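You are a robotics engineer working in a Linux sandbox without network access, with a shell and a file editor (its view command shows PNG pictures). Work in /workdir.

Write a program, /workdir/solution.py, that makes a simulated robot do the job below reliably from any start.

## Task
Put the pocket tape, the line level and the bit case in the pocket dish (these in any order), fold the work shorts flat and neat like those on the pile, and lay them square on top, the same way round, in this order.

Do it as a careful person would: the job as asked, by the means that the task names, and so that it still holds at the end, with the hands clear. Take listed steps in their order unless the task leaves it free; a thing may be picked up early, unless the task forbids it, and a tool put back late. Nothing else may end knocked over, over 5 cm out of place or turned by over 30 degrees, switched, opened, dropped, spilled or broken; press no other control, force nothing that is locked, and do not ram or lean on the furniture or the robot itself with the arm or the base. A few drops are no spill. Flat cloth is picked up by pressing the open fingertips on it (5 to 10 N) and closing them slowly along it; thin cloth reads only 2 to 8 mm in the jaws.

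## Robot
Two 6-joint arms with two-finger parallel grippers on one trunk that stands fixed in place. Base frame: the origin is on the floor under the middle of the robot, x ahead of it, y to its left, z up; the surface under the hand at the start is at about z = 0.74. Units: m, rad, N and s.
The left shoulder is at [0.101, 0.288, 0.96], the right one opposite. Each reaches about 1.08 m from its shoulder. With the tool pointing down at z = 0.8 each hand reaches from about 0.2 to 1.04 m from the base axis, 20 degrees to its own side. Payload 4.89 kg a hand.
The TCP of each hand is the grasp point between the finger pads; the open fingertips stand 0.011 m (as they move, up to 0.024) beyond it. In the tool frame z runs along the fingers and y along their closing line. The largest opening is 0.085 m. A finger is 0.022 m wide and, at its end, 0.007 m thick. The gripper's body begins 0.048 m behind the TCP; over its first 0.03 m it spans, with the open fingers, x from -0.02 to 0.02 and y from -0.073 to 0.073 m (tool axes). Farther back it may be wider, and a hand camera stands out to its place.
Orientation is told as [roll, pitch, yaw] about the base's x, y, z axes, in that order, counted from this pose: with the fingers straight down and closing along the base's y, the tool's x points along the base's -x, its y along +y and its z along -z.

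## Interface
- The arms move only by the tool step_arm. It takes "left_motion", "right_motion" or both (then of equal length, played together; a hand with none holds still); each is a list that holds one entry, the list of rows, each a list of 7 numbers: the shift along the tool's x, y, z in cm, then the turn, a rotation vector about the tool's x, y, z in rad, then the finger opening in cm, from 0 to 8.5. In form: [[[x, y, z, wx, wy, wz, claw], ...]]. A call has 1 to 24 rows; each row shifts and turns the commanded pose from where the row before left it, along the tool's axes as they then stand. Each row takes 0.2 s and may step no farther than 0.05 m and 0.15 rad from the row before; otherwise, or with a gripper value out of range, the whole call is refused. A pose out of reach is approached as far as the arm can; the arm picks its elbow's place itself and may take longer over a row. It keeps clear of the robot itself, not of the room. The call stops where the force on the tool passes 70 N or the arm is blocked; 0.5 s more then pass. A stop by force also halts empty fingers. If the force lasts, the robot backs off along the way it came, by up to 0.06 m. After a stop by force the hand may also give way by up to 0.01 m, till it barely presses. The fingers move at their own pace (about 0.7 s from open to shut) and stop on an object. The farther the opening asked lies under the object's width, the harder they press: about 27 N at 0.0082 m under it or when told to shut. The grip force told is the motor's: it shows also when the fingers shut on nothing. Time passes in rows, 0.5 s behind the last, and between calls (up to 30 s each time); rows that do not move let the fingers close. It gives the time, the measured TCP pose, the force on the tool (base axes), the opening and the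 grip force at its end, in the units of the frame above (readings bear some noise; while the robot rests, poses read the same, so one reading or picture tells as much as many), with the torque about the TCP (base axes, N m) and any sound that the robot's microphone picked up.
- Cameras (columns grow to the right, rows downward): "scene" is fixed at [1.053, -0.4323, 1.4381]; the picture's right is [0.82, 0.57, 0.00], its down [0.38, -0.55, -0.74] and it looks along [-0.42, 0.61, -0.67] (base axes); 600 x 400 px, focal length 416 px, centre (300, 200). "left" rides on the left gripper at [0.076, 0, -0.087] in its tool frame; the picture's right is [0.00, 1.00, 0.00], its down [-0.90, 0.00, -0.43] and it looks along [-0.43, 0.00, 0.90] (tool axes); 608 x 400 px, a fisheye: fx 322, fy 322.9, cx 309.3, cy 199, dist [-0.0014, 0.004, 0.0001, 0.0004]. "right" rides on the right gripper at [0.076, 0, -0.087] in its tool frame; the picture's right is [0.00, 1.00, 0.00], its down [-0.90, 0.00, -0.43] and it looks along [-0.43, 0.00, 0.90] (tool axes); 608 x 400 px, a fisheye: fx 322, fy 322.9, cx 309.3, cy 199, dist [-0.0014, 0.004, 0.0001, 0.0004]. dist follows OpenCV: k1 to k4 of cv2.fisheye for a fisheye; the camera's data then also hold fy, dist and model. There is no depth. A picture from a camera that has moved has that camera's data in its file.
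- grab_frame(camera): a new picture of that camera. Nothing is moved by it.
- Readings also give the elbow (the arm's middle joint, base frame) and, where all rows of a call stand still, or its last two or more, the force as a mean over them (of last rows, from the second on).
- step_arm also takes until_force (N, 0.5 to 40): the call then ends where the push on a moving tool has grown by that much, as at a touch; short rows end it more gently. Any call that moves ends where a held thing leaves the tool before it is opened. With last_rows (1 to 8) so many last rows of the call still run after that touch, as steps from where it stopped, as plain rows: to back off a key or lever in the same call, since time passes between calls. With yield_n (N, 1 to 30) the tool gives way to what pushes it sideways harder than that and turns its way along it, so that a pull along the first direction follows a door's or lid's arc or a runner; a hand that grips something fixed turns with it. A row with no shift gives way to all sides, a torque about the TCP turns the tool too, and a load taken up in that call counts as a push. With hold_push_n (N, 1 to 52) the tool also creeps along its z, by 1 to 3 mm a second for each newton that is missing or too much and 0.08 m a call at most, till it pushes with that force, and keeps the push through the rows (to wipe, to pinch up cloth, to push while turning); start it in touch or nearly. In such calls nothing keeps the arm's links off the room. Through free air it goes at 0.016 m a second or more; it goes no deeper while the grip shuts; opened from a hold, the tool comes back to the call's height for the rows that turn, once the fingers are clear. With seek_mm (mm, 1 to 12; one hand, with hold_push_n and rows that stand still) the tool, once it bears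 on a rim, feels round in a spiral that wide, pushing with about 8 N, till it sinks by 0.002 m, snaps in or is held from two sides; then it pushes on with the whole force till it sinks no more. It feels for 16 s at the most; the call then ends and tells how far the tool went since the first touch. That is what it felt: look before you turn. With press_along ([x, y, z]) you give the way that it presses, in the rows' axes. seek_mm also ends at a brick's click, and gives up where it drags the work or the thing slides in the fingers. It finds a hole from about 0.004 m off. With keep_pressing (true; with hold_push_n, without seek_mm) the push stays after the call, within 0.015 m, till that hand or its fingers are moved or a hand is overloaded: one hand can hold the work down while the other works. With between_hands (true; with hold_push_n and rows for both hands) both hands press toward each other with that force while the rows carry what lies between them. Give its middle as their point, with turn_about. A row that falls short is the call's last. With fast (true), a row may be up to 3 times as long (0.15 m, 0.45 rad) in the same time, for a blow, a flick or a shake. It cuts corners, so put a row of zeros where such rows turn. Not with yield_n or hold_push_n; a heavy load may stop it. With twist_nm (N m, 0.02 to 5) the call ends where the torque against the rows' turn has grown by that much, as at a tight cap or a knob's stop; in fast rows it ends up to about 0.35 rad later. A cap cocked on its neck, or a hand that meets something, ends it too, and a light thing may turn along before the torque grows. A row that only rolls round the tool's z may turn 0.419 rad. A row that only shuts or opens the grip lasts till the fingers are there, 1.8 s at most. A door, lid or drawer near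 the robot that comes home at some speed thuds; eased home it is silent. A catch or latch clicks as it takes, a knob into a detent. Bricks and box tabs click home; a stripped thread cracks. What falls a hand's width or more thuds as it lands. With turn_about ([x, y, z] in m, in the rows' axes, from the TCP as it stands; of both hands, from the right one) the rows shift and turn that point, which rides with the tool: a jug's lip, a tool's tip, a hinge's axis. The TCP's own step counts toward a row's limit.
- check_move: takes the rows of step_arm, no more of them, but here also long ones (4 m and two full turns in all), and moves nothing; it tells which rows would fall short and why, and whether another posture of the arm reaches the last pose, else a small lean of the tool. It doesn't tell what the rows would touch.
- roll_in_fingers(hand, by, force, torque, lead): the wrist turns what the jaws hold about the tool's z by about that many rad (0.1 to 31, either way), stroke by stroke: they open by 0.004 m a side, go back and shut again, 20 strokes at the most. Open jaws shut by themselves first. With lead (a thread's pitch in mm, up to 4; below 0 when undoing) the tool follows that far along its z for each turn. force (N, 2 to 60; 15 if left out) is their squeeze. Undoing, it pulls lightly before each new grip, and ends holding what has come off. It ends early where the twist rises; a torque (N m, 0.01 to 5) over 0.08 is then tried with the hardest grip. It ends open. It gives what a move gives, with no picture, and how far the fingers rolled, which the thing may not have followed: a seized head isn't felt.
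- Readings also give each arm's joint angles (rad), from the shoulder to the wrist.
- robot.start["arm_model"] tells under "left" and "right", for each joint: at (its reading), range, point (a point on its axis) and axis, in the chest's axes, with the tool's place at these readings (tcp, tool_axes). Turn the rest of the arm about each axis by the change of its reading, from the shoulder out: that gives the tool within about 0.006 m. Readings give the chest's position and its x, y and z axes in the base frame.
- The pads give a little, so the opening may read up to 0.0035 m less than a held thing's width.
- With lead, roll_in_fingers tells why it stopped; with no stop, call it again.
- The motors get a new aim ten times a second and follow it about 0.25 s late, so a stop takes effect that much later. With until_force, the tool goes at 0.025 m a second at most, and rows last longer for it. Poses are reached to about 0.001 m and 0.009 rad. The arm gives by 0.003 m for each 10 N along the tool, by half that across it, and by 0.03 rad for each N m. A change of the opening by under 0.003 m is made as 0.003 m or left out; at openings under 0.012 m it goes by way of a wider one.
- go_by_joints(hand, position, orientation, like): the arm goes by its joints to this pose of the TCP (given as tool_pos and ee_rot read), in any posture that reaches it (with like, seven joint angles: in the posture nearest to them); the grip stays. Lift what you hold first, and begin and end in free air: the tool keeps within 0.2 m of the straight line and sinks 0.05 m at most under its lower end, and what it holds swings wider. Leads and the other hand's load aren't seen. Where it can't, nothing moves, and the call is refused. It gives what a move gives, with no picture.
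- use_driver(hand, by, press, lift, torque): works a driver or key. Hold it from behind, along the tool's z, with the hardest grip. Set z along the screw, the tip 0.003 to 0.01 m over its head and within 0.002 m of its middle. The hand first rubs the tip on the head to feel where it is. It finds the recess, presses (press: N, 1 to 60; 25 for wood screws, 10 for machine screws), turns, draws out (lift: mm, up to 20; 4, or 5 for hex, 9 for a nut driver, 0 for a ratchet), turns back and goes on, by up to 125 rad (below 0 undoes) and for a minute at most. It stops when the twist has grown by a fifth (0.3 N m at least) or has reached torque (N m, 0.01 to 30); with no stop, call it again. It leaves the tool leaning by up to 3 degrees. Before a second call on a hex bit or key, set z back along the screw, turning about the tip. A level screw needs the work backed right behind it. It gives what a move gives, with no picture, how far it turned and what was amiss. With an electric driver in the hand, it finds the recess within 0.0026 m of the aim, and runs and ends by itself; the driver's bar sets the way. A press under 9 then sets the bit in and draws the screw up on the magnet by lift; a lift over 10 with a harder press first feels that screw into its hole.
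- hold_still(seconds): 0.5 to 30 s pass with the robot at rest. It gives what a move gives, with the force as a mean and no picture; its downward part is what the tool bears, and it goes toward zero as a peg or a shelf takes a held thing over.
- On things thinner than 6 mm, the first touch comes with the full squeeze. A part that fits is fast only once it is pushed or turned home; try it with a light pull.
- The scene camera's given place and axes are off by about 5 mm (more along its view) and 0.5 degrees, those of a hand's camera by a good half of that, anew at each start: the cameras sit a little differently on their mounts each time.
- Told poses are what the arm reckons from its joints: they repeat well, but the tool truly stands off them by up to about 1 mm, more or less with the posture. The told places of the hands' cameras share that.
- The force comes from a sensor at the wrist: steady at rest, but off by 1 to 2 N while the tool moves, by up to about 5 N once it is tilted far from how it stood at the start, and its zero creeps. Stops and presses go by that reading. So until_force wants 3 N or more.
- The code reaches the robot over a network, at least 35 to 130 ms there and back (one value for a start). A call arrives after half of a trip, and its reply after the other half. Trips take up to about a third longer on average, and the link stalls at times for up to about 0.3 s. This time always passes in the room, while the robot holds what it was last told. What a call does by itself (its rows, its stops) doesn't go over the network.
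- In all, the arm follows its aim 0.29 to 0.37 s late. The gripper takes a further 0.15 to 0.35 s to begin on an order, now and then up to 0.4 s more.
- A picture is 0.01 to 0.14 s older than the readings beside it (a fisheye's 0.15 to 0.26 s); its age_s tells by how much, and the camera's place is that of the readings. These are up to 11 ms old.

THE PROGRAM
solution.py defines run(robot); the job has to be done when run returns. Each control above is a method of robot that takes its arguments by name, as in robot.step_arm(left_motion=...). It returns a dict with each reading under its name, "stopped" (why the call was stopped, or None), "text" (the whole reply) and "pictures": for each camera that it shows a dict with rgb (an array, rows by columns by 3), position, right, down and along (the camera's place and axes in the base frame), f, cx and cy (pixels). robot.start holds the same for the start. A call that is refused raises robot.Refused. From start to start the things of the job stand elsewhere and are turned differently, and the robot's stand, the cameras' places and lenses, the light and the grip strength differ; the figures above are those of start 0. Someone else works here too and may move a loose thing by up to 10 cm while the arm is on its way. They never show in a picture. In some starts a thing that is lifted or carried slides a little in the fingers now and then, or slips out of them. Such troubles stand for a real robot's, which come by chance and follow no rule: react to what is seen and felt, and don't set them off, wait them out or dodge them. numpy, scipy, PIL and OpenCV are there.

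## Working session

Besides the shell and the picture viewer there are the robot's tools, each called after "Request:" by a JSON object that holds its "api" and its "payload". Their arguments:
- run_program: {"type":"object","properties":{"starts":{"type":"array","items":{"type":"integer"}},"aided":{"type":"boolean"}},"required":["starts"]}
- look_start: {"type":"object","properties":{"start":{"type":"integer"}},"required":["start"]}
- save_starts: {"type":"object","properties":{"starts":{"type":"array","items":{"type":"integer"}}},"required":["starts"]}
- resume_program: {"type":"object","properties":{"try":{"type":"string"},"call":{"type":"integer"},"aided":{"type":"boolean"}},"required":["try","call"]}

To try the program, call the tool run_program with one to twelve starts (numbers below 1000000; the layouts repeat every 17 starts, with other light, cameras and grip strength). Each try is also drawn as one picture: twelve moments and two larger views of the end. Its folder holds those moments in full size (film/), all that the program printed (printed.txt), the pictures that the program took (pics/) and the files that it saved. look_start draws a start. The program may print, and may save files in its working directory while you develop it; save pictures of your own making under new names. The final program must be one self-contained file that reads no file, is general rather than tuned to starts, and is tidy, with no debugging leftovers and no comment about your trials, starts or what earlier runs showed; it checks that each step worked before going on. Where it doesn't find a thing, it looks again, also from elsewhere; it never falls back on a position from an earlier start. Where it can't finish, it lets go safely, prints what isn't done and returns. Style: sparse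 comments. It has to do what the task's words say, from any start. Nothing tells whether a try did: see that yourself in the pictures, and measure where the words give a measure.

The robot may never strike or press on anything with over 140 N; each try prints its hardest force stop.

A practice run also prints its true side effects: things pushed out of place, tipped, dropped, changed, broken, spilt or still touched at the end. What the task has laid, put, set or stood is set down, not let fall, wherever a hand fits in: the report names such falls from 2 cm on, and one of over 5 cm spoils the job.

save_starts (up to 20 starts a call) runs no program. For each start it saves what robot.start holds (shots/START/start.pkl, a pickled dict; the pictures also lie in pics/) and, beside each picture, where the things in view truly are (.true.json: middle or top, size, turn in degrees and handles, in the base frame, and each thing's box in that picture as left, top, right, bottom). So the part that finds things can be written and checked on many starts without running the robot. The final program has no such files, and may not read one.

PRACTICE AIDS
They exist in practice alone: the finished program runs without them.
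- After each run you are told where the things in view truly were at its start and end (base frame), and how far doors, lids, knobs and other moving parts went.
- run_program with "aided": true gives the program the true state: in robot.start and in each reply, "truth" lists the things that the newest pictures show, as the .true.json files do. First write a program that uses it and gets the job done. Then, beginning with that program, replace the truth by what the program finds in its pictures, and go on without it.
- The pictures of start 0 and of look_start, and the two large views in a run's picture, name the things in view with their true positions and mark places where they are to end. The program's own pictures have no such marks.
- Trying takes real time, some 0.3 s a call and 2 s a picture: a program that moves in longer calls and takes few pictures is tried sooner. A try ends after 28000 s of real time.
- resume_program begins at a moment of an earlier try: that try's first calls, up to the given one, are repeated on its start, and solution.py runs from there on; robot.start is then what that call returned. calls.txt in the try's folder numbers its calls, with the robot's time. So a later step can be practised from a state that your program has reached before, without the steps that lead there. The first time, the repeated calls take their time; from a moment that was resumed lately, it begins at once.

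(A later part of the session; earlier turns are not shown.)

Request:
{"api": "run_program", "payload": {"starts": [49,50,51,52,53,54,55,56,57,58,59,60]}}

```text
start 49: the program ran to its end; ended at 202 s after 99 calls; force stops 0; side effects: none; picture: runs/030_start49/film.png
truly, at the start (base frame, m): pocket tape middle [0.696, 0.203, 0.752], turned -114.0 degrees; dish top [0.899, 0.247, 0.744], turned -121.0 degrees; line level middle [0.71, 0.309, 0.749], turned 131.0 degrees; bit case middle [0.618, 0.192, 0.749], turned -32.0 degrees; work shorts middle [0.858, -0.19, 0.743], its own corners (two of the hem, then the upper outer ends) [[0.62, 0.127, 0.747], [0.62, -0.507, 0.746], [1.1, -0.388, 0.747], [1.099, 0.005, 0.751]], the middle of its top edge [1.1, -0.19, 0.742], 100% lying open
truly, at the end (base frame, m): pocket tape middle [0.859, 0.27, 0.756], turned -32.0 degrees; dish top [0.899, 0.247, 0.744], turned -121.0 degrees; line level middle [0.897, 0.245, 0.753], turned 59.0 degrees; bit case middle [0.937, 0.222, 0.753], turned -31.0 degrees; work shorts middle [0.74, -0.706, 0.781], its own corners (two of the hem, then the upper outer ends) [[0.813, -0.889, 0.777], [0.801, -0.877, 0.773], [0.897, -0.749, 0.792], [0.895, -0.744, 0.777]], the middle of its top edge [0.883, -0.556, 0.779], 31% lying open; pocket dish middle [0.899, 0.247, 0.755], turned -121.0 degrees; folded shorts middle [0.757, -0.722, 0.764], turned -87.0 degrees; folded shorts middle [0.763, -0.727, 0.748], turned -90.0 degrees
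swing 0.029 0.337
swing -0.006 0.336
swing 0.005 0.337
swing 0.005 0.337
swing 0.0 0.337
swing -0.01 0.335
overhang 0.161
Not done: the shorts do not lie folded square on the pile (they stick out by 16.1 cm).

start 50: the program ran to its end; ended at 209 s after 105 calls; force stops 0; side effects: none; picture: runs/030_start50/film.png
truly, at the start (base frame, m): pocket tape middle [0.769, 0.348, 0.752], turned -106.0 degrees; dish top [0.917, 0.314, 0.744], turned -102.0 degrees; line level middle [0.727, 0.458, 0.749], turned 155.0 degrees; bit case middle [0.641, 0.368, 0.749], turned -15.0 degrees; work shorts middle [0.858, -0.09, 0.743], its own corners (two of the hem, then the upper outer ends) [[0.62, 0.227, 0.747], [0.62, -0.407, 0.746], [1.1, -0.288, 0.747], [1.099, 0.105, 0.751]], the middle of its top edge [1.1, -0.09, 0.742], 100% lying open
truly, at the end (base frame, m): pocket tape middle [0.876, 0.323, 0.756], turned 168.0 degrees; dish top [0.917, 0.314, 0.744], turned -102.0 degrees; line level middle [0.918, 0.313, 0.753], turned 78.0 degrees; bit case middle [0.963, 0.303, 0.753], turned -12.0 degrees; work shorts middle [0.792, -0.577, 0.781], its own corners (two of the hem, then the upper outer ends) [[0.827, -0.77, 0.773], [0.796, -0.765, 0.765], [0.927, -0.661, 0.796], [0.929, -0.653, 0.777]], the middle of its top edge [0.97, -0.476, 0.789], 32% lying open; pocket dish middle [0.917, 0.314, 0.755], turned -102.0 degrees; folded shorts middle [0.805, -0.599, 0.764], turned -105.0 degrees; folded shorts middle [0.81, -0.606, 0.748], turned -107.0 degrees
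Once more with the line level: the fingers missed it
swing 0.01 0.336
swing -0.017 0.336
swing -0.015 0.337
swing -0.012 0.336
swing 0.012 0.336
swing 0.019 0.337
overhang 0.012
Done.

start 51: the program ran to its end; ended at 189 s after 97 calls; force stops 0; side effects: none; picture: runs/030_start51/film.png
truly, at the start (base frame, m): pocket tape middle [0.872, 0.373, 0.752], turned 145.0 degrees; dish top [0.898, 0.254, 0.744], turned -89.0 degrees; line level middle [0.706, 0.353, 0.749], turned 51.0 degrees; bit case middle [0.671, 0.241, 0.749], turned 122.0 degrees; work shorts middle [0.858, -0.14, 0.743], its own corners (two of the hem, then the upper outer ends) [[0.62, 0.177, 0.747], [0.62, -0.457, 0.746], [1.1, -0.338, 0.747], [1.099, 0.055, 0.751]], the middle of its top edge [1.1, -0.14, 0.742], 100% lying open
truly, at the end (base frame, m): pocket tape middle [0.85, 0.252, 0.756], turned 90.0 degrees; dish top [0.898, 0.254, 0.744], turned -89.0 degrees; line level middle [0.896, 0.256, 0.753], turned 91.0 degrees; bit case middle [0.942, 0.256, 0.753], turned -179.0 degrees; work shorts middle [0.808, -0.622, 0.782], its own corners (two of the hem, then the upper outer ends) [[0.837, -0.814, 0.776], [0.835, -0.805, 0.764], [0.958, -0.69, 0.793], [0.954, -0.68, 0.776]], the middle of its top edge [0.972, -0.496, 0.78], 31% lying open; pocket dish middle [0.898, 0.254, 0.755], turned -89.0 degrees; folded shorts middle [0.823, -0.639, 0.764], turned -97.0 degrees; folded shorts middle [0.829, -0.645, 0.748], turned -99.0 degrees
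swing 0.019 0.328
swing 0.012 0.334
swing -0.019 0.335
swing -0.003 0.334
swing 0.007 0.334
swing 0.002 0.334
overhang 0.01
Done.

start 52: the program ran to its end; ended at 190 s after 95 calls; force stops 0; side effects: none; picture: runs/030_start52/film.png
truly, at the start (base frame, m): pocket tape middle [0.722, 0.221, 0.752], turned 10.0 degrees; dish top [0.869, 0.304, 0.744], turned -72.0 degrees; line level middle [0.711, 0.303, 0.749], turned -30.0 degrees; bit case middle [0.737, 0.435, 0.749], turned 79.0 degrees; work shorts middle [0.858, -0.14, 0.743], its own corners (two of the hem, then the upper outer ends) [[0.62, 0.177, 0.747], [0.62, -0.457, 0.746], [1.1, -0.338, 0.747], [1.099, 0.055, 0.751]], the middle of its top edge [1.1, -0.14, 0.742], 100% lying open
truly, at the end (base frame, m): pocket tape middle [0.823, 0.291, 0.756], turned -72.0 degrees; dish top [0.869, 0.304, 0.744], turned -72.0 degrees; line level middle [0.868, 0.304, 0.753], turned -71.0 degrees; bit case middle [0.913, 0.32, 0.753], turned 19.0 degrees; work shorts middle [0.738, -0.656, 0.781], its own corners (two of the hem, then the upper outer ends) [[0.811, -0.835, 0.776], [0.785, -0.833, 0.77], [0.89, -0.711, 0.792], [0.887, -0.706, 0.777]], the middle of its top edge [0.89, -0.518, 0.781], 31% lying open; pocket dish middle [0.869, 0.304, 0.755], turned -72.0 degrees; folded shorts middle [0.754, -0.674, 0.764], turned -91.0 degrees; folded shorts middle [0.761, -0.679, 0.748], turned -93.0 degrees
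swing 0.029 0.334
swing -0.002 0.333
swing -0.002 0.336
swing 0.011 0.334
swing 0.002 0.335
swing -0.008 0.334
overhang 0.002
Done.

start 53: the program ran to its end; ended at 207 s after 107 calls; force stops 0; side effects: none; picture: runs/030_start53/film.png
truly, at the start (base frame, m): pocket tape middle [0.727, 0.221, 0.752], turned -175.0 degrees; dish top [0.964, 0.249, 0.744], turned -121.0 degrees; line level middle [0.748, 0.31, 0.749], turned -113.0 degrees; bit case middle [0.657, 0.338, 0.749], turned -178.0 degrees; work shorts middle [0.858, -0.19, 0.743], its own corners (two of the hem, then the upper outer ends) [[0.62, 0.127, 0.747], [0.62, -0.507, 0.746], [1.1, -0.388, 0.747], [1.099, 0.005, 0.751]], the middle of its top edge [1.1, -0.19, 0.742], 100% lying open
truly, at the end (base frame, m): pocket tape middle [0.926, 0.271, 0.756], turned -121.0 degrees; dish top [0.964, 0.249, 0.744], turned -121.0 degrees; line level middle [0.962, 0.249, 0.753], turned -121.0 degrees; bit case middle [1.003, 0.223, 0.753], turned 148.0 degrees; work shorts middle [0.822, -0.705, 0.781], its own corners (two of the hem, then the upper outer ends) [[0.906, -0.879, 0.771], [0.892, -0.876, 0.771], [0.978, -0.742, 0.789], [0.984, -0.739, 0.776]], the middle of its top edge [0.962, -0.551, 0.783], 31% lying open; folded shorts middle [0.839, -0.717, 0.764], turned -85.0 degrees; pocket dish middle [0.964, 0.249, 0.755], turned -121.0 degrees; folded shorts middle [0.846, -0.722, 0.748], turned -87.0 degrees
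Once more with the bit case: the fingers missed it
swing 0.036 0.338
swing 0.002 0.336
swing -0.005 0.339
swing 0.003 0.337
swing -0.005 0.338
swing -0.004 0.338
overhang 0.002
Done.

start 54: the program ran to its end; ended at 196 s after 99 calls; force stops 0; side effects: none; picture: runs/030_start54/film.png
truly, at the start (base frame, m): pocket tape middle [0.657, 0.228, 0.752], turned 57.0 degrees; dish top [0.887, 0.253, 0.744], turned -76.0 degrees; line level middle [0.899, 0.398, 0.749], turned -8.0 degrees; bit case middle [0.681, 0.333, 0.749], turned -89.0 degrees; work shorts middle [0.858, -0.14, 0.743], its own corners (two of the hem, then the upper outer ends) [[0.62, 0.177, 0.747], [0.62, -0.457, 0.746], [1.1, -0.338, 0.747], [1.099, 0.055, 0.751]], the middle of its top edge [1.1, -0.14, 0.742], 100% lying open; pocket dish middle [0.887, 0.253, 0.755], turned -76.0 degrees
truly, at the end (base frame, m): pocket tape middle [0.841, 0.242, 0.756], turned 14.0 degrees; dish top [0.887, 0.253, 0.744], turned -76.0 degrees; line level middle [0.885, 0.251, 0.753], turned -75.0 degrees; bit case middle [0.929, 0.264, 0.753], turned -166.0 degrees; work shorts middle [0.74, -0.657, 0.781], its own corners (two of the hem, then the upper outer ends) [[0.818, -0.842, 0.772], [0.81, -0.831, 0.764], [0.901, -0.687, 0.79], [0.902, -0.67, 0.778]], the middle of its top edge [0.866, -0.495, 0.79], 32% lying open; pocket dish middle [0.887, 0.253, 0.755], turned -76.0 degrees; folded shorts middle [0.759, -0.669, 0.764], turned -81.0 degrees; folded shorts middle [0.766, -0.673, 0.748], turned -83.0 degrees
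swing 0.061 0.333
swing 0.009 0.335
swing 0.011 0.334
swing 0.011 0.334
swing -0.01 0.333
swing -0.006 0.332
overhang 0.016
Not done: the shorts do not lie folded square on the pile (they stick out by 1.6 cm).

start 55: the program ran to its end; ended at 224 s after 106 calls; force stops 0; side effects: none; picture: runs/030_start55/film.png
truly, at the start (base frame, m): pocket tape middle [0.755, 0.159, 0.752], turned -57.0 degrees; dish top [0.953, 0.234, 0.744], turned -118.0 degrees; line level middle [0.739, 0.356, 0.749], turned -77.0 degrees; bit case middle [0.649, 0.212, 0.749], turned -86.0 degrees; work shorts middle [0.858, -0.19, 0.743], its own corners (two of the hem, then the upper outer ends) [[0.62, 0.127, 0.747], [0.62, -0.507, 0.746], [1.1, -0.388, 0.747], [1.099, 0.005, 0.751]], the middle of its top edge [1.1, -0.19, 0.742], 100% lying open
truly, at the end (base frame, m): pocket tape middle [0.914, 0.258, 0.756], turned -28.0 degrees; dish top [0.953, 0.234, 0.744], turned -118.0 degrees; line level middle [0.958, 0.236, 0.753], turned -118.0 degrees; bit case middle [0.994, 0.211, 0.753], turned -28.0 degrees; work shorts middle [0.848, -0.646, 0.781], its own corners (two of the hem, then the upper outer ends) [[0.926, -0.823, 0.786], [0.908, -0.823, 0.772], [1.003, -0.692, 0.79], [1.006, -0.668, 0.776]], the middle of its top edge [0.989, -0.498, 0.79], 31% lying open; folded shorts middle [0.867, -0.666, 0.764], turned -88.0 degrees; pocket dish middle [0.953, 0.234, 0.755], turned -118.0 degrees; folded shorts middle [0.874, -0.671, 0.748], turned -91.0 degrees
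Once more with the pocket tape: stopped in row 2 (left hand): the held thing left the tool; the commanded pose is now the measured one
swing 0.058 0.343
swing -0.01 0.343
swing 0.001 0.343
swing -0.004 0.341
swing 0.011 0.342
swing 0.003 0.343
overhang 0.014
Done.

start 56: the program ran to its end; ended at 210 s after 104 calls; force stops 0; side effects: none; picture: runs/030_start56/film.png
truly, at the start (base frame, m): pocket tape middle [0.646, 0.201, 0.752], turned -77.0 degrees; dish top [0.82, 0.207, 0.744], turned -85.0 degrees; line level middle [0.649, 0.306, 0.749], turned -2.0 degrees; bit case middle [0.763, 0.323, 0.749], turned 147.0 degrees; work shorts middle [0.858, -0.19, 0.743], its own corners (two of the hem, then the upper outer ends) [[0.62, 0.127, 0.747], [0.62, -0.507, 0.746], [1.1, -0.388, 0.747], [1.099, 0.005, 0.751]], the middle of its top edge [1.1, -0.19, 0.742], 100% lying open
truly, at the end (base frame, m): pocket tape middle [0.774, 0.204, 0.756], turned -85.0 degrees; dish top [0.82, 0.207, 0.744], turned -85.0 degrees; line level middle [0.819, 0.203, 0.753], turned -85.0 degrees; bit case middle [0.864, 0.21, 0.753], turned -175.0 degrees; work shorts middle [0.788, -0.692, 0.781], its own corners (two of the hem, then the upper outer ends) [[0.873, -0.86, 0.774], [0.863, -0.857, 0.773], [0.944, -0.738, 0.791], [0.943, -0.725, 0.777]], the middle of its top edge [0.925, -0.543, 0.783], 30% lying open; pocket dish middle [0.82, 0.207, 0.755], turned -85.0 degrees; folded shorts middle [0.807, -0.715, 0.764], turned -85.0 degrees; folded shorts middle [0.814, -0.72, 0.748], turned -88.0 degrees
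Once more with the pocket tape: the fingers missed it
swing 0.057 0.336
swing 0.002 0.336
swing 0.002 0.336
swing 0.006 0.335
swing -0.003 0.334
swing 0.0 0.335
overhang 0.01
Done.

start 57: the program ran to its end; ended at 200 s after 104 calls; force stops 0; side effects: none; picture: runs/030_start57/film.png
truly, at the start (base frame, m): pocket tape middle [0.858, 0.43, 0.752], turned -127.0 degrees; dish top [0.901, 0.25, 0.744], turned -83.0 degrees; line level middle [0.747, 0.335, 0.749], turned 70.0 degrees; bit case middle [0.624, 0.287, 0.749], turned 172.0 degrees; work shorts middle [0.858, -0.14, 0.743], its own corners (two of the hem, then the upper outer ends) [[0.62, 0.177, 0.747], [0.62, -0.457, 0.746], [1.1, -0.338, 0.747], [1.099, 0.055, 0.751]], the middle of its top edge [1.1, -0.14, 0.742], 100% lying open
truly, at the end (base frame, m): pocket tape middle [0.857, 0.246, 0.756], turned -173.0 degrees; dish top [0.901, 0.25, 0.744], turned -83.0 degrees; line level middle [0.9, 0.251, 0.753], turned 97.0 degrees; bit case middle [0.946, 0.256, 0.753], turned -173.0 degrees; work shorts middle [0.785, -0.64, 0.781], its own corners (two of the hem, then the upper outer ends) [[0.885, -0.809, 0.771], [0.864, -0.81, 0.764], [0.939, -0.67, 0.799], [0.938, -0.665, 0.777]], the middle of its top edge [0.916, -0.482, 0.785], 32% lying open; pocket dish middle [0.901, 0.25, 0.755], turned -83.0 degrees; folded shorts middle [0.798, -0.65, 0.764], turned -83.0 degrees; folded shorts middle [0.805, -0.655, 0.748], turned -85.0 degrees
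Once more with the line level: the fingers missed it
swing 0.008 0.336
swing -0.003 0.334
swing -0.008 0.335
swing 0.0 0.332
swing 0.002 0.333
swing -0.005 0.334
overhang 0.005
Done.

start 58: the program ran to its end; ended at 190 s after 95 calls; force stops 0; side effects: none; picture: runs/030_start58/film.png
truly, at the start (base frame, m): pocket tape middle [0.685, 0.25, 0.752], turned 74.0 degrees; dish top [0.893, 0.253, 0.744], turned -65.0 degrees; line level middle [0.724, 0.326, 0.749], turned -10.0 degrees; bit case middle [0.62, 0.162, 0.749], turned 69.0 degrees; work shorts middle [0.858, -0.19, 0.743], its own corners (two of the hem, then the upper outer ends) [[0.62, 0.127, 0.746], [0.62, -0.507, 0.746], [1.1, -0.388, 0.747], [1.099, 0.005, 0.75]], the middle of its top edge [1.1, -0.19, 0.742], 100% lying open; pocket dish middle [0.893, 0.253, 0.755], turned -65.0 degrees
truly, at the end (base frame, m): pocket tape middle [0.85, 0.232, 0.756], turned 25.0 degrees; dish top [0.893, 0.253, 0.744], turned -65.0 degrees; line level middle [0.892, 0.25, 0.753], turned -65.0 degrees; bit case middle [0.933, 0.272, 0.753], turned 25.0 degrees; work shorts middle [0.794, -0.708, 0.781], its own corners (two of the hem, then the upper outer ends) [[0.808, -0.905, 0.773], [0.799, -0.895, 0.764], [0.927, -0.8, 0.794], [0.925, -0.791, 0.775]], the middle of its top edge [0.975, -0.612, 0.781], 31% lying open; pocket dish middle [0.893, 0.253, 0.755], turned -65.0 degrees; folded shorts middle [0.8, -0.723, 0.764], turned -107.0 degrees; folded shorts middle [0.805, -0.729, 0.748], turned -109.0 degrees
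swing -0.002 0.333
swing -0.025 0.332
swing -0.021 0.332
swing -0.006 0.33
swing 0.013 0.33
swing 0.011 0.328
overhang 0.008
Done.

start 59: the program ran to its end; ended at 205 s after 96 calls; force stops 0; side effects: none; picture: runs/030_start59/film.png
truly, at the start (base frame, m): pocket tape middle [0.652, 0.387, 0.752], turned 39.0 degrees; dish top [0.959, 0.355, 0.744], turned -72.0 degrees; line level middle [0.772, 0.4, 0.749], turned -32.0 degrees; bit case middle [0.725, 0.302, 0.749], turned -115.0 degrees; work shorts middle [0.858, -0.09, 0.743], its own corners (two of the hem, then the upper outer ends) [[0.62, 0.227, 0.747], [0.62, -0.407, 0.746], [1.1, -0.288, 0.747], [1.099, 0.105, 0.751]], the middle of its top edge [1.1, -0.09, 0.742], 100% lying open
truly, at the end (base frame, m): pocket tape middle [0.917, 0.34, 0.756], turned 19.0 degrees; dish top [0.959, 0.355, 0.744], turned -72.0 degrees; line level middle [0.962, 0.354, 0.753], turned -72.0 degrees; bit case middle [1.003, 0.369, 0.753], turned -162.0 degrees; work shorts middle [0.756, -0.607, 0.782], its own corners (two of the hem, then the upper outer ends) [[0.889, -0.741, 0.763], [0.853, -0.759, 0.773], [0.915, -0.627, 0.791], [0.912, -0.613, 0.776]], the middle of its top edge [0.862, -0.439, 0.788], 31% lying open; folded shorts middle [0.773, -0.627, 0.764], turned -78.0 degrees; pocket dish middle [0.959, 0.355, 0.755], turned -72.0 degrees; folded shorts middle [0.781, -0.63, 0.748], turned -80.0 degrees
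swing 0.1 0.341
swing 0.01 0.34
swing 0.012 0.339
swing 0.006 0.337
swing 0.003 0.338
swing 0.006 0.339
overhang 0.008
Done.

start 60: the program ran to its end; ended at 202 s after 103 calls; force stops 0; side effects: none; picture: runs/030_start60/film.png
truly, at the start (base frame, m): pocket tape middle [0.74, 0.167, 0.752], turned 41.0 degrees; dish top [0.956, 0.234, 0.744], turned -89.0 degrees; line level middle [0.738, 0.287, 0.749], turned 111.0 degrees; bit case middle [0.639, 0.171, 0.749], turned -25.0 degrees; work shorts middle [0.858, -0.19, 0.743], its own corners (two of the hem, then the upper outer ends) [[0.62, 0.127, 0.747], [0.62, -0.507, 0.746], [1.1, -0.388, 0.747], [1.099, 0.005, 0.751]], the middle of its top edge [1.1, -0.19, 0.742], 100% lying open
truly, at the end (base frame, m): pocket tape middle [0.911, 0.231, 0.756], turned 91.0 degrees; dish top [0.956, 0.234, 0.744], turned -89.0 degrees; line level middle [0.957, 0.231, 0.753], turned 92.0 degrees; bit case middle [1.001, 0.236, 0.753], turned 2.0 degrees; work shorts middle [0.772, -0.66, 0.781], its own corners (two of the hem, then the upper outer ends) [[0.84, -0.847, 0.778], [0.832, -0.835, 0.765], [0.93, -0.705, 0.79], [0.928, -0.684, 0.775]], the middle of its top edge [0.913, -0.51, 0.785], 31% lying open; folded shorts middle [0.786, -0.676, 0.764], turned -87.0 degrees; pocket dish middle [0.956, 0.234, 0.755], turned -89.0 degrees; folded shorts middle [0.792, -0.68, 0.748], turned -90.0 degrees
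swing 0.038 0.336
swing -0.002 0.336
swing 0.004 0.334
swing 0.01 0.335
swing -0.002 0.335
swing 0.003 0.336
overhang 0.012
Done.
```

```bash
cd /workdir; python3 sides.py 030; python3 etest3.py 030 | cut -c1-200
```

```text
030_start49 [ 0.762 -0.721]  0.03 r 0.337  near far right left [161 161 142 142]  bare pile [161 161 142 142]
030_start50 [ 0.804 -0.599] -0.27 r 0.336  near far right left [ 3 -1 -1 13]  bare pile [-3 -2 -9 -3]
030_start51 [ 0.823 -0.641] -0.12 r 0.334  near far right left [ 1  6 11  6]  bare pile [ -3  -3 -10  -3]
030_start52 [ 0.752 -0.675] -0.03 r 0.334  near far right left [ 1  1 -2  3]  bare pile [ -3  -3 -12  -4]
030_start53 [ 0.841 -0.718]  0.09 r 0.338  near far right left [-1  2  2  1]  bare pile [ -3  -3 -11  -4]
030_start54 [ 0.757 -0.668]  0.16 r 0.334  near far right left [12  3 17  3]  bare pile [ -3  -1 -11  -3]
030_start55 [ 0.864 -0.667]  0.03 r 0.343  near far right left [ 3  3  4 14]  bare pile [-1 -1 -9 -2]
030_start56 [ 0.805 -0.715]  0.08 r 0.336  near far right left [  2   1 -11  11]  bare pile [-1  0 -8 -1]
030_start57 [ 0.8   -0.651]  0.12 r 0.334  near far right left [-1  5  5  3]  bare pile [ -3  -2 -10  -4]
030_start58 [ 0.803 -0.724] -0.30 r 0.331  near far right left [-4  8 10  4]  bare pile [ -3  -3 -11  -4]
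030_start59 [ 0.775 -0.627]  0.20 r 0.339  near far right left [ -5   1 -16   8]  bare pile [ -4  -4 -12  -5]
030_start60 [ 0.786 -0.674]  0.05 r 0.336  near far right left [-2  5 12  6]  bare pile [ -2  -2 -11  -4]
mean [0.3359 0.0033 0.0142 0.0162 0.0142 0.0173] 
sd [0.003  0.1519 0.0445 0.0437 0.0394 0.0377]
near [1.4159 0.0111 0.0157]
far [1.2098 0.0047 0.0176]
right [ 0.2604 -0.0015  0.0145]
left [ 2.3423 -0.008   0.02  ]
030_start49 0 pile [ 0.76 -0.72] 0.03 oh 0.161
030_start50 0 pile [ 0.8 -0.6] -0.27 oh 0.012
030_start51 0 pile [ 0.82 -0.64] -0.12 oh 0.010
030_start52 0 pile [ 0.75 -0.67] -0.03 oh 0.002
030_start53 0 pile [ 0.84 -0.72] 0.09 oh 0.002
030_start54 0 pile [ 0.76 -0.67] 0.16 oh 0.016
030_start55 0 pile [ 0.86 -0.67] 0.03 oh 0.014
030_start56 0 pile [ 0.8  -0.72] 0.08 oh 0.010
030_start57 0 pile [ 0.8  -0.65] 0.12 oh 0.006
030_start58 0 pile [ 0.8  -0.72] -0.30 oh 0.008
030_start59 0 pile [ 0.78 -0.63] 0.20 oh 0.008
030_start60 0 pile [ 0.79 -0.67] 0.05 oh 0.012
```

View /workdir/v/a.png

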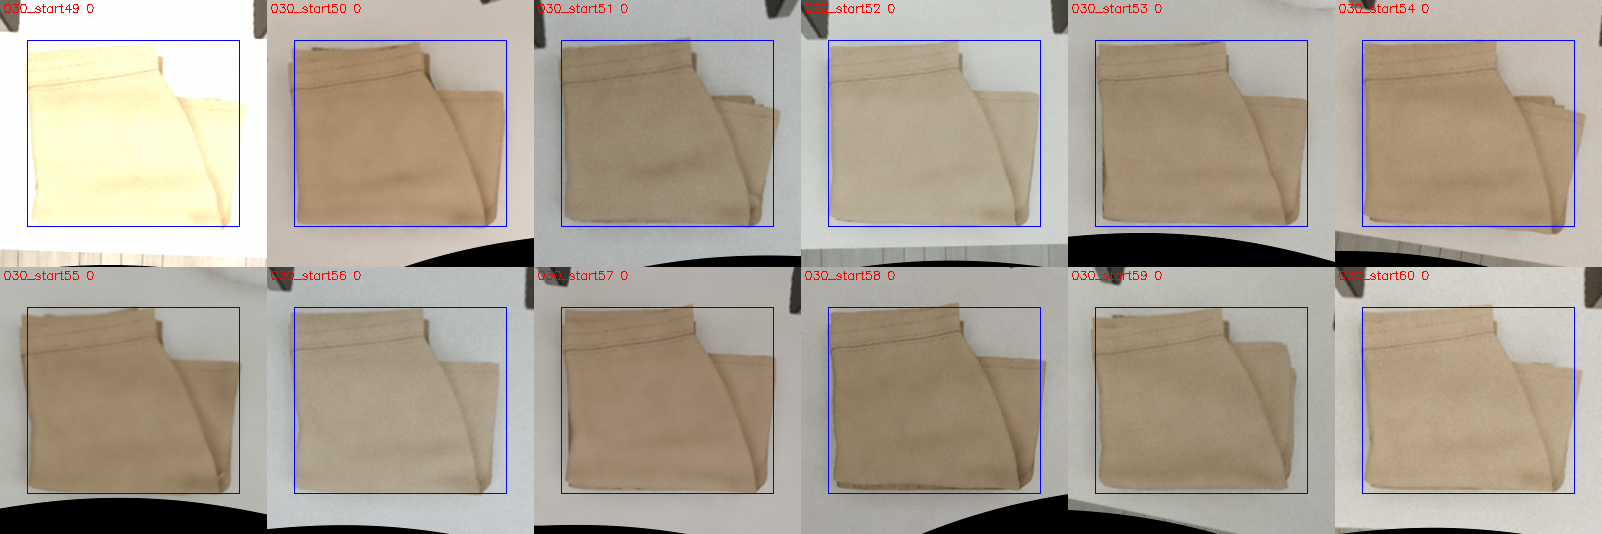

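```bash
cd /workdir; wc -l src/*; cat build.sh
```

```text
  103 src/1_head.py
  123 src/2_sight.py
  147 src/3_arms.py
  164 src/4_items.py
  279 src/5_cloth.py
   16 src/6_run.py
   31 src/dbg.py
   24 src/dev.py
   16 src/drop.py
   15 src/dropall.py
  918 total
#!/bin/bash
cd /workdir
cat src/[1-6]_*.py > solution.py
for x in "$@"; do cat src/$x.py >> solution.py; done
python3 -c "compile(open('solution.py').read(),'s','exec')" && wc -l solution.py
```

```bash
cd /workdir; cat src/1_* src/2_*
```

```text
"""Puts the pocket things in the dish, folds the work shorts and lays them on the pile."""
from collections import namedtuple
from contextlib import suppress
from itertools import repeat, zip_longest

import cv2
import numpy as np
from scipy.ndimage import binary_fill_holes, binary_opening, map_coordinates, spline_filter
from scipy.optimize import minimize
from scipy.spatial.transform import Rotation

HANDS = ('left', 'right')
TABLE = 0.74
PILE_TOP = TABLE + 0.032
DISH_FLOOR, DISH_RIM = TABLE + 0.004, TABLE + 0.03
WIDE = 8.5
ARM = 0.806
GLIMPSED, SEEN, CLEAR = 0.5, 0.6, 0.8
DOWN = np.diag([-1.0, 1.0, -1.0])
UP = np.array([0.0, 0.0, 1.0])


class Failed(Exception):
    """A step can't be finished."""


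def vec(*values):
    return np.array(values, float)


def unit(angle):
    return np.array([np.cos(angle), np.sin(angle)])


def bearing(v):
    return np.arctan2(v[1], v[0])


def turned(points, angle):
    c, s = np.cos(angle), np.sin(angle)
    return np.asarray(points, float) @ np.array([[c, s], [-s, c]])


def wrap(angle, period=2 * np.pi):
    return (angle + period / 2) % period - period / 2


class Place(namedtuple('Place', 'xy angle score', defaults=[1.0])):
    """Where a thing lies on the table, and how well it was seen."""

    def at(self, *local):
        return self.xy + turned(local, self.angle)

    def spread(self, points):
        return self.xy + turned(points, self.angle)

    def local(self, xy):
        return turned(xy - self.xy, -self.angle)

    def covers(self, xy, size, margin):
        return (np.abs(self.local(xy)) < size / 2 + margin).all(-1)


def box(length, width, chamfer):
    a, b, c = length / 2, width / 2, chamfer
    side = np.array([(a - c, -b), (a, c - b), (a, b - c), (a - c, b)])
    return np.vstack([side, -side])


# Outlines run counterclockwise. The shorts' x runs from the hem to the waist.
Shape = namedtuple('Shape', 'colour outline heights grain period')
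SEAM = np.array([(0.188, 0.0), (0.178, 0.011), (0.16, 0.018), (0.0, 0.034), (0.0, 0.316), (0.168, 0.3),
                 (0.188, 0.283), (0.23, 0.28), (0.28, 0.269), (0.33, 0.251), (0.38, 0.229), (0.437, 0.197),
                 (0.478, 0.197)])
STACK = np.array([(-0.134, 0.156), (-0.136, -0.118), (-0.104, -0.135), (0.046, -0.151), (0.06, -0.135),
                  (0.06, -0.059), (0.093, -0.044), (0.131, -0.044), (0.134, 0.156)])
PILE_SIZE, DISH_SIZE = vec(0.278, 0.317), vec(0.17, 0.12)
OPEN = Shape('cloth', np.vstack([SEAM * (1, -1), SEAM[:0:-1]]), (0.004, 0.008), 0.008, 2 * np.pi)
HALF = Shape('cloth', np.vstack([SEAM * (1, -1), (0.478, 0.0)]), (0.006, 0.018), 0.008, 2 * np.pi)
FOLDED = Shape('cloth', STACK, (0.008, 0.024), 0.008, 2 * np.pi)
PILE = Shape('cloth', STACK, (0.008, 0.028), 0.008, 2 * np.pi)
DISH = Shape('red', box(*DISH_SIZE, 0.008), (0.002, 0.03), 0.004, np.pi)


def solid(colour, length, width, height, chamfer=0.001):
    return Shape(colour, box(length, width, chamfer), (height / 6, height), 0.003, np.pi)


def size_of(shape):
    return np.ptp(shape.outline, axis=0)


# Each thing's slot along the dish, and its shapes: flat and on edge. The level goes in first, across the middle.
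Item = namedtuple('Item', 'slot shapes')
ITEMS = {
    'line level': Item(0.0, [solid('orange', 0.075, 0.016, 0.018)]),
    'pocket tape': Item(-0.045, [solid('yellow', 0.051, 0.05, 0.022, 0.009), solid('yellow', 0.05, 0.023, 0.042)]),
    'bit case': Item(0.045, [solid('blue', 0.052, 0.03, 0.018), solid('blue', 0.052, 0.018, 0.03)]),
}

# Hue range in degrees, and the least saturations to try, with the table taken as white.
COLOURS = {'cloth': (22, 52, (0.12, 0.08)), 'yellow': (33, 62, (0.18,)), 'orange': (14, 31, (0.3,)),
           'red': (-15, 14, (0.3,)), 'blue': (-170, -120, (0.17,))}


def rim(outline, spacing):
    """Evenly spaced points on an outline, and their outward normals."""
    sides = np.roll(outline, -1, 0) - outline
    lengths = np.linalg.norm(sides, axis=1)
    ends = np.cumsum(lengths)
    way = np.arange(spacing / 2, ends[-1], spacing)
    k = np.searchsorted(ends, way)
    along = sides[k] / lengths[k, None]
    return outline[k] + along * (way - ends[k] + lengths[k])[:, None], along[:, ::-1] * (1, -1)


def grid(middle, radius, cell):
    steps = np.arange(-round(radius / cell), round(radius / cell) + 1) * cell
    return np.stack(np.meshgrid(steps, steps, indexing='ij'), -1) + middle


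def sample(camera, image, points):
    """The image's values where the camera sees this 2D array of points; 0 outside of it."""
    ray = points - camera['position']
    x, y = ray @ camera['right'], ray @ camera['down']
    r = np.hypot(x, y) + 1e-9
    t = np.arctan2(r, ray @ camera['along'])
    scale = t * np.polyval([*camera['dist'][::-1], 1], t * t) / r
    u, v = camera['cx'] + camera['f'] * scale * x, camera['cy'] + camera['fy'] * scale * y
    return cv2.remap(image.astype(np.float32), u.astype(np.float32), v.astype(np.float32), cv2.INTER_LINEAR)


def level(xy, z):
    return np.concatenate([xy, np.full(np.shape(xy)[:-1] + (1,), z)], -1)


def mount_error(camera, tcp, axes):
    """How far the wide open fingertips appear from their true place, in tool axes; None if the two disagree."""
    shade = np.log(cv2.GaussianBlur(camera['rgb'].max(2).astype(np.float32), (0, 0), 1) + 20)
    shifts = grid((0, 0), 0.008, 0.0002)
    found = []
    for side in (-1, 1):
        edge = [(vec(x, side * 0.0425), vec(0, side)) for x in np.linspace(-0.006, 0.006, 5)]
        edge += [(vec(0.0085, side * y), vec(-1, 0)) for y in np.linspace(0.044, 0.048, 5)]
        contrast = sum(sign * sample(camera, shade, tcp + level(shifts + p - sign * 0.0006 * inward, 0.011) @ axes.T)
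                       for p, inward in edge for sign in (1, -1))
        found.append(shifts.reshape(-1, 2)[contrast.argmax()])
    return vec(*np.mean(found, 0), 0) if (np.abs(found[0] - found[1]) < (0.0015, 0.005)).all() else None


def match(shape, plan, places, angles):
    """Fits the outline to a plan that is +1 on the thing, -1 beside it and 0 where it can't be told."""
    cell = shape.grain / 2
    points, normals = rim(shape.outline, shape.grain)
    signs = np.repeat([1.0, -1.0], len(points))
    half = int(np.linalg.norm(points, axis=1).max() / cell) + 5
    smooth = spline_filter(plan)

    def probes(angle, gap):
        return turned(np.vstack([points - normals * gap, points + normals * gap]), angle)

    def read(pose, gap):
        return map_coordinates(smooth, (probes(pose[2], gap) + pose[:2] - places[0, 0]).T / cell, prefilter=False)

    best = (-np.inf,)
    for angle in angles:
        kernel = np.zeros((2 * half + 1,) * 2, np.float32)
        np.add.at(kernel, tuple(np.rint(probes(angle, 3 * cell) / cell + half).astype(int).T), signs)
        _, score, _, (j, i) = cv2.minMaxLoc(cv2.matchTemplate(plan, kernel, cv2.TM_CCORR))
        best = max(best, (score, *places[i + half, j + half], angle))
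    simplex = best[1:] + np.vstack([np.zeros(3), np.diag([cell, cell, 2 / half])])
    pose = minimize(lambda p: -signs @ (read(p, cell) + read(p, 2 * cell)), simplex[0], method='Nelder-Mead',
                    options={'initial_simplex': simplex, 'xatol': 1e-4, 'fatol': 0.01}).x
    sides = (signs * read(pose, 3 * cell)).reshape(2, -1)
    return Place(pose[:2], pose[2], np.mean(sides.mean(1) / np.maximum(np.abs(sides).mean(1), 0.3)))


class Sight:
    """A hand camera's picture, sorted by colour."""

    def __init__(self, camera):
        self.camera = camera
        rgb = cv2.GaussianBlur(camera['rgb'].astype(np.float32), (0, 0), 0.8) + 1
        below = self.sample(rgb, grid(vec(*camera['position'][:2]) + (0.15, 0), 0.35, 0.01), TABLE).reshape(-1, 3)
        lightness = below.min(1)
        white = np.median(below[lightness >= np.percentile(lightness[lightness > 0], 85)], 0)
        hue, self.saturation, value = cv2.split(cv2.cvtColor(rgb / white, cv2.COLOR_RGB2HSV))
        self.hue = wrap(hue, 360)
        self.vivid = (rgb / white @ (0, 1, -1) > 0.18) | (value > 0.95)
        dark = (value < 0.33) & (self.saturation < 0.45)
        fingers = cv2.morphologyEx(dark.astype(np.uint8), cv2.MORPH_OPEN, np.ones((5, 5)))
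        _, parts = cv2.connectedComponents(cv2.morphologyEx(fingers, cv2.MORPH_CLOSE, np.ones((13, 13))))
        own = np.isin(parts, parts[-1][parts[-1] > 0])
        self.hidden = cv2.dilate(own.astype(np.uint8), np.ones((9, 9))) > 0
        self.dark = value < 0.15

    def sample(self, image, xy, z):
        return sample(self.camera, image, level(xy, z))

    def mask(self, colour, least):
        low, high, _ = COLOURS[colour]
        mask = (self.hue > low) & (self.hue < high) & (self.saturation > least) & ~self.dark & ~self.hidden
        if colour == 'yellow':
            mask &= self.vivid
        if colour == 'orange':
            between = cv2.morphologyEx(mask.astype(np.uint8), cv2.MORPH_CLOSE, np.ones((25, 25))) > 0
            mask |= between & (self.hue > 30) & (self.hue < 90) & (self.saturation > 0.25)
        return mask if colour == 'cloth' else binary_fill_holes(mask)

    def find(self, shape, near, radius, angle=None, spread=0.25, pile=None, floor=TABLE):
        """The best place for the shape within radius of near (and spread of angle), leaving the pile aside."""
        size = np.linalg.norm(shape.outline, axis=1).max()
        step = min(0.2, 2 * shape.grain / size)
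        if angle is None:
            angles = np.arange(-0.5, 0.5, step / shape.period) * shape.period
        else:
            angles = angle + np.arange(-round(spread / step), round(spread / step) + 1) * step
        places = grid(near, radius + size + 4 * shape.grain, shape.grain / 2)
        found = []
        for least in COLOURS[shape.colour][2]:
            evidence = np.where(self.mask(shape.colour, least), 1.0, np.where(self.hidden, 0.0, -1.0))
            plan = np.minimum(*(self.sample(evidence, places, floor + height) for height in shape.heights))
            if pile:
                plan[pile.covers(places, PILE_SIZE, 0.015)] = 0
            found.append(match(shape, cv2.GaussianBlur(plan, (0, 0), 1.2), places, angles))
        return max(found, key=lambda place: place.score)
```

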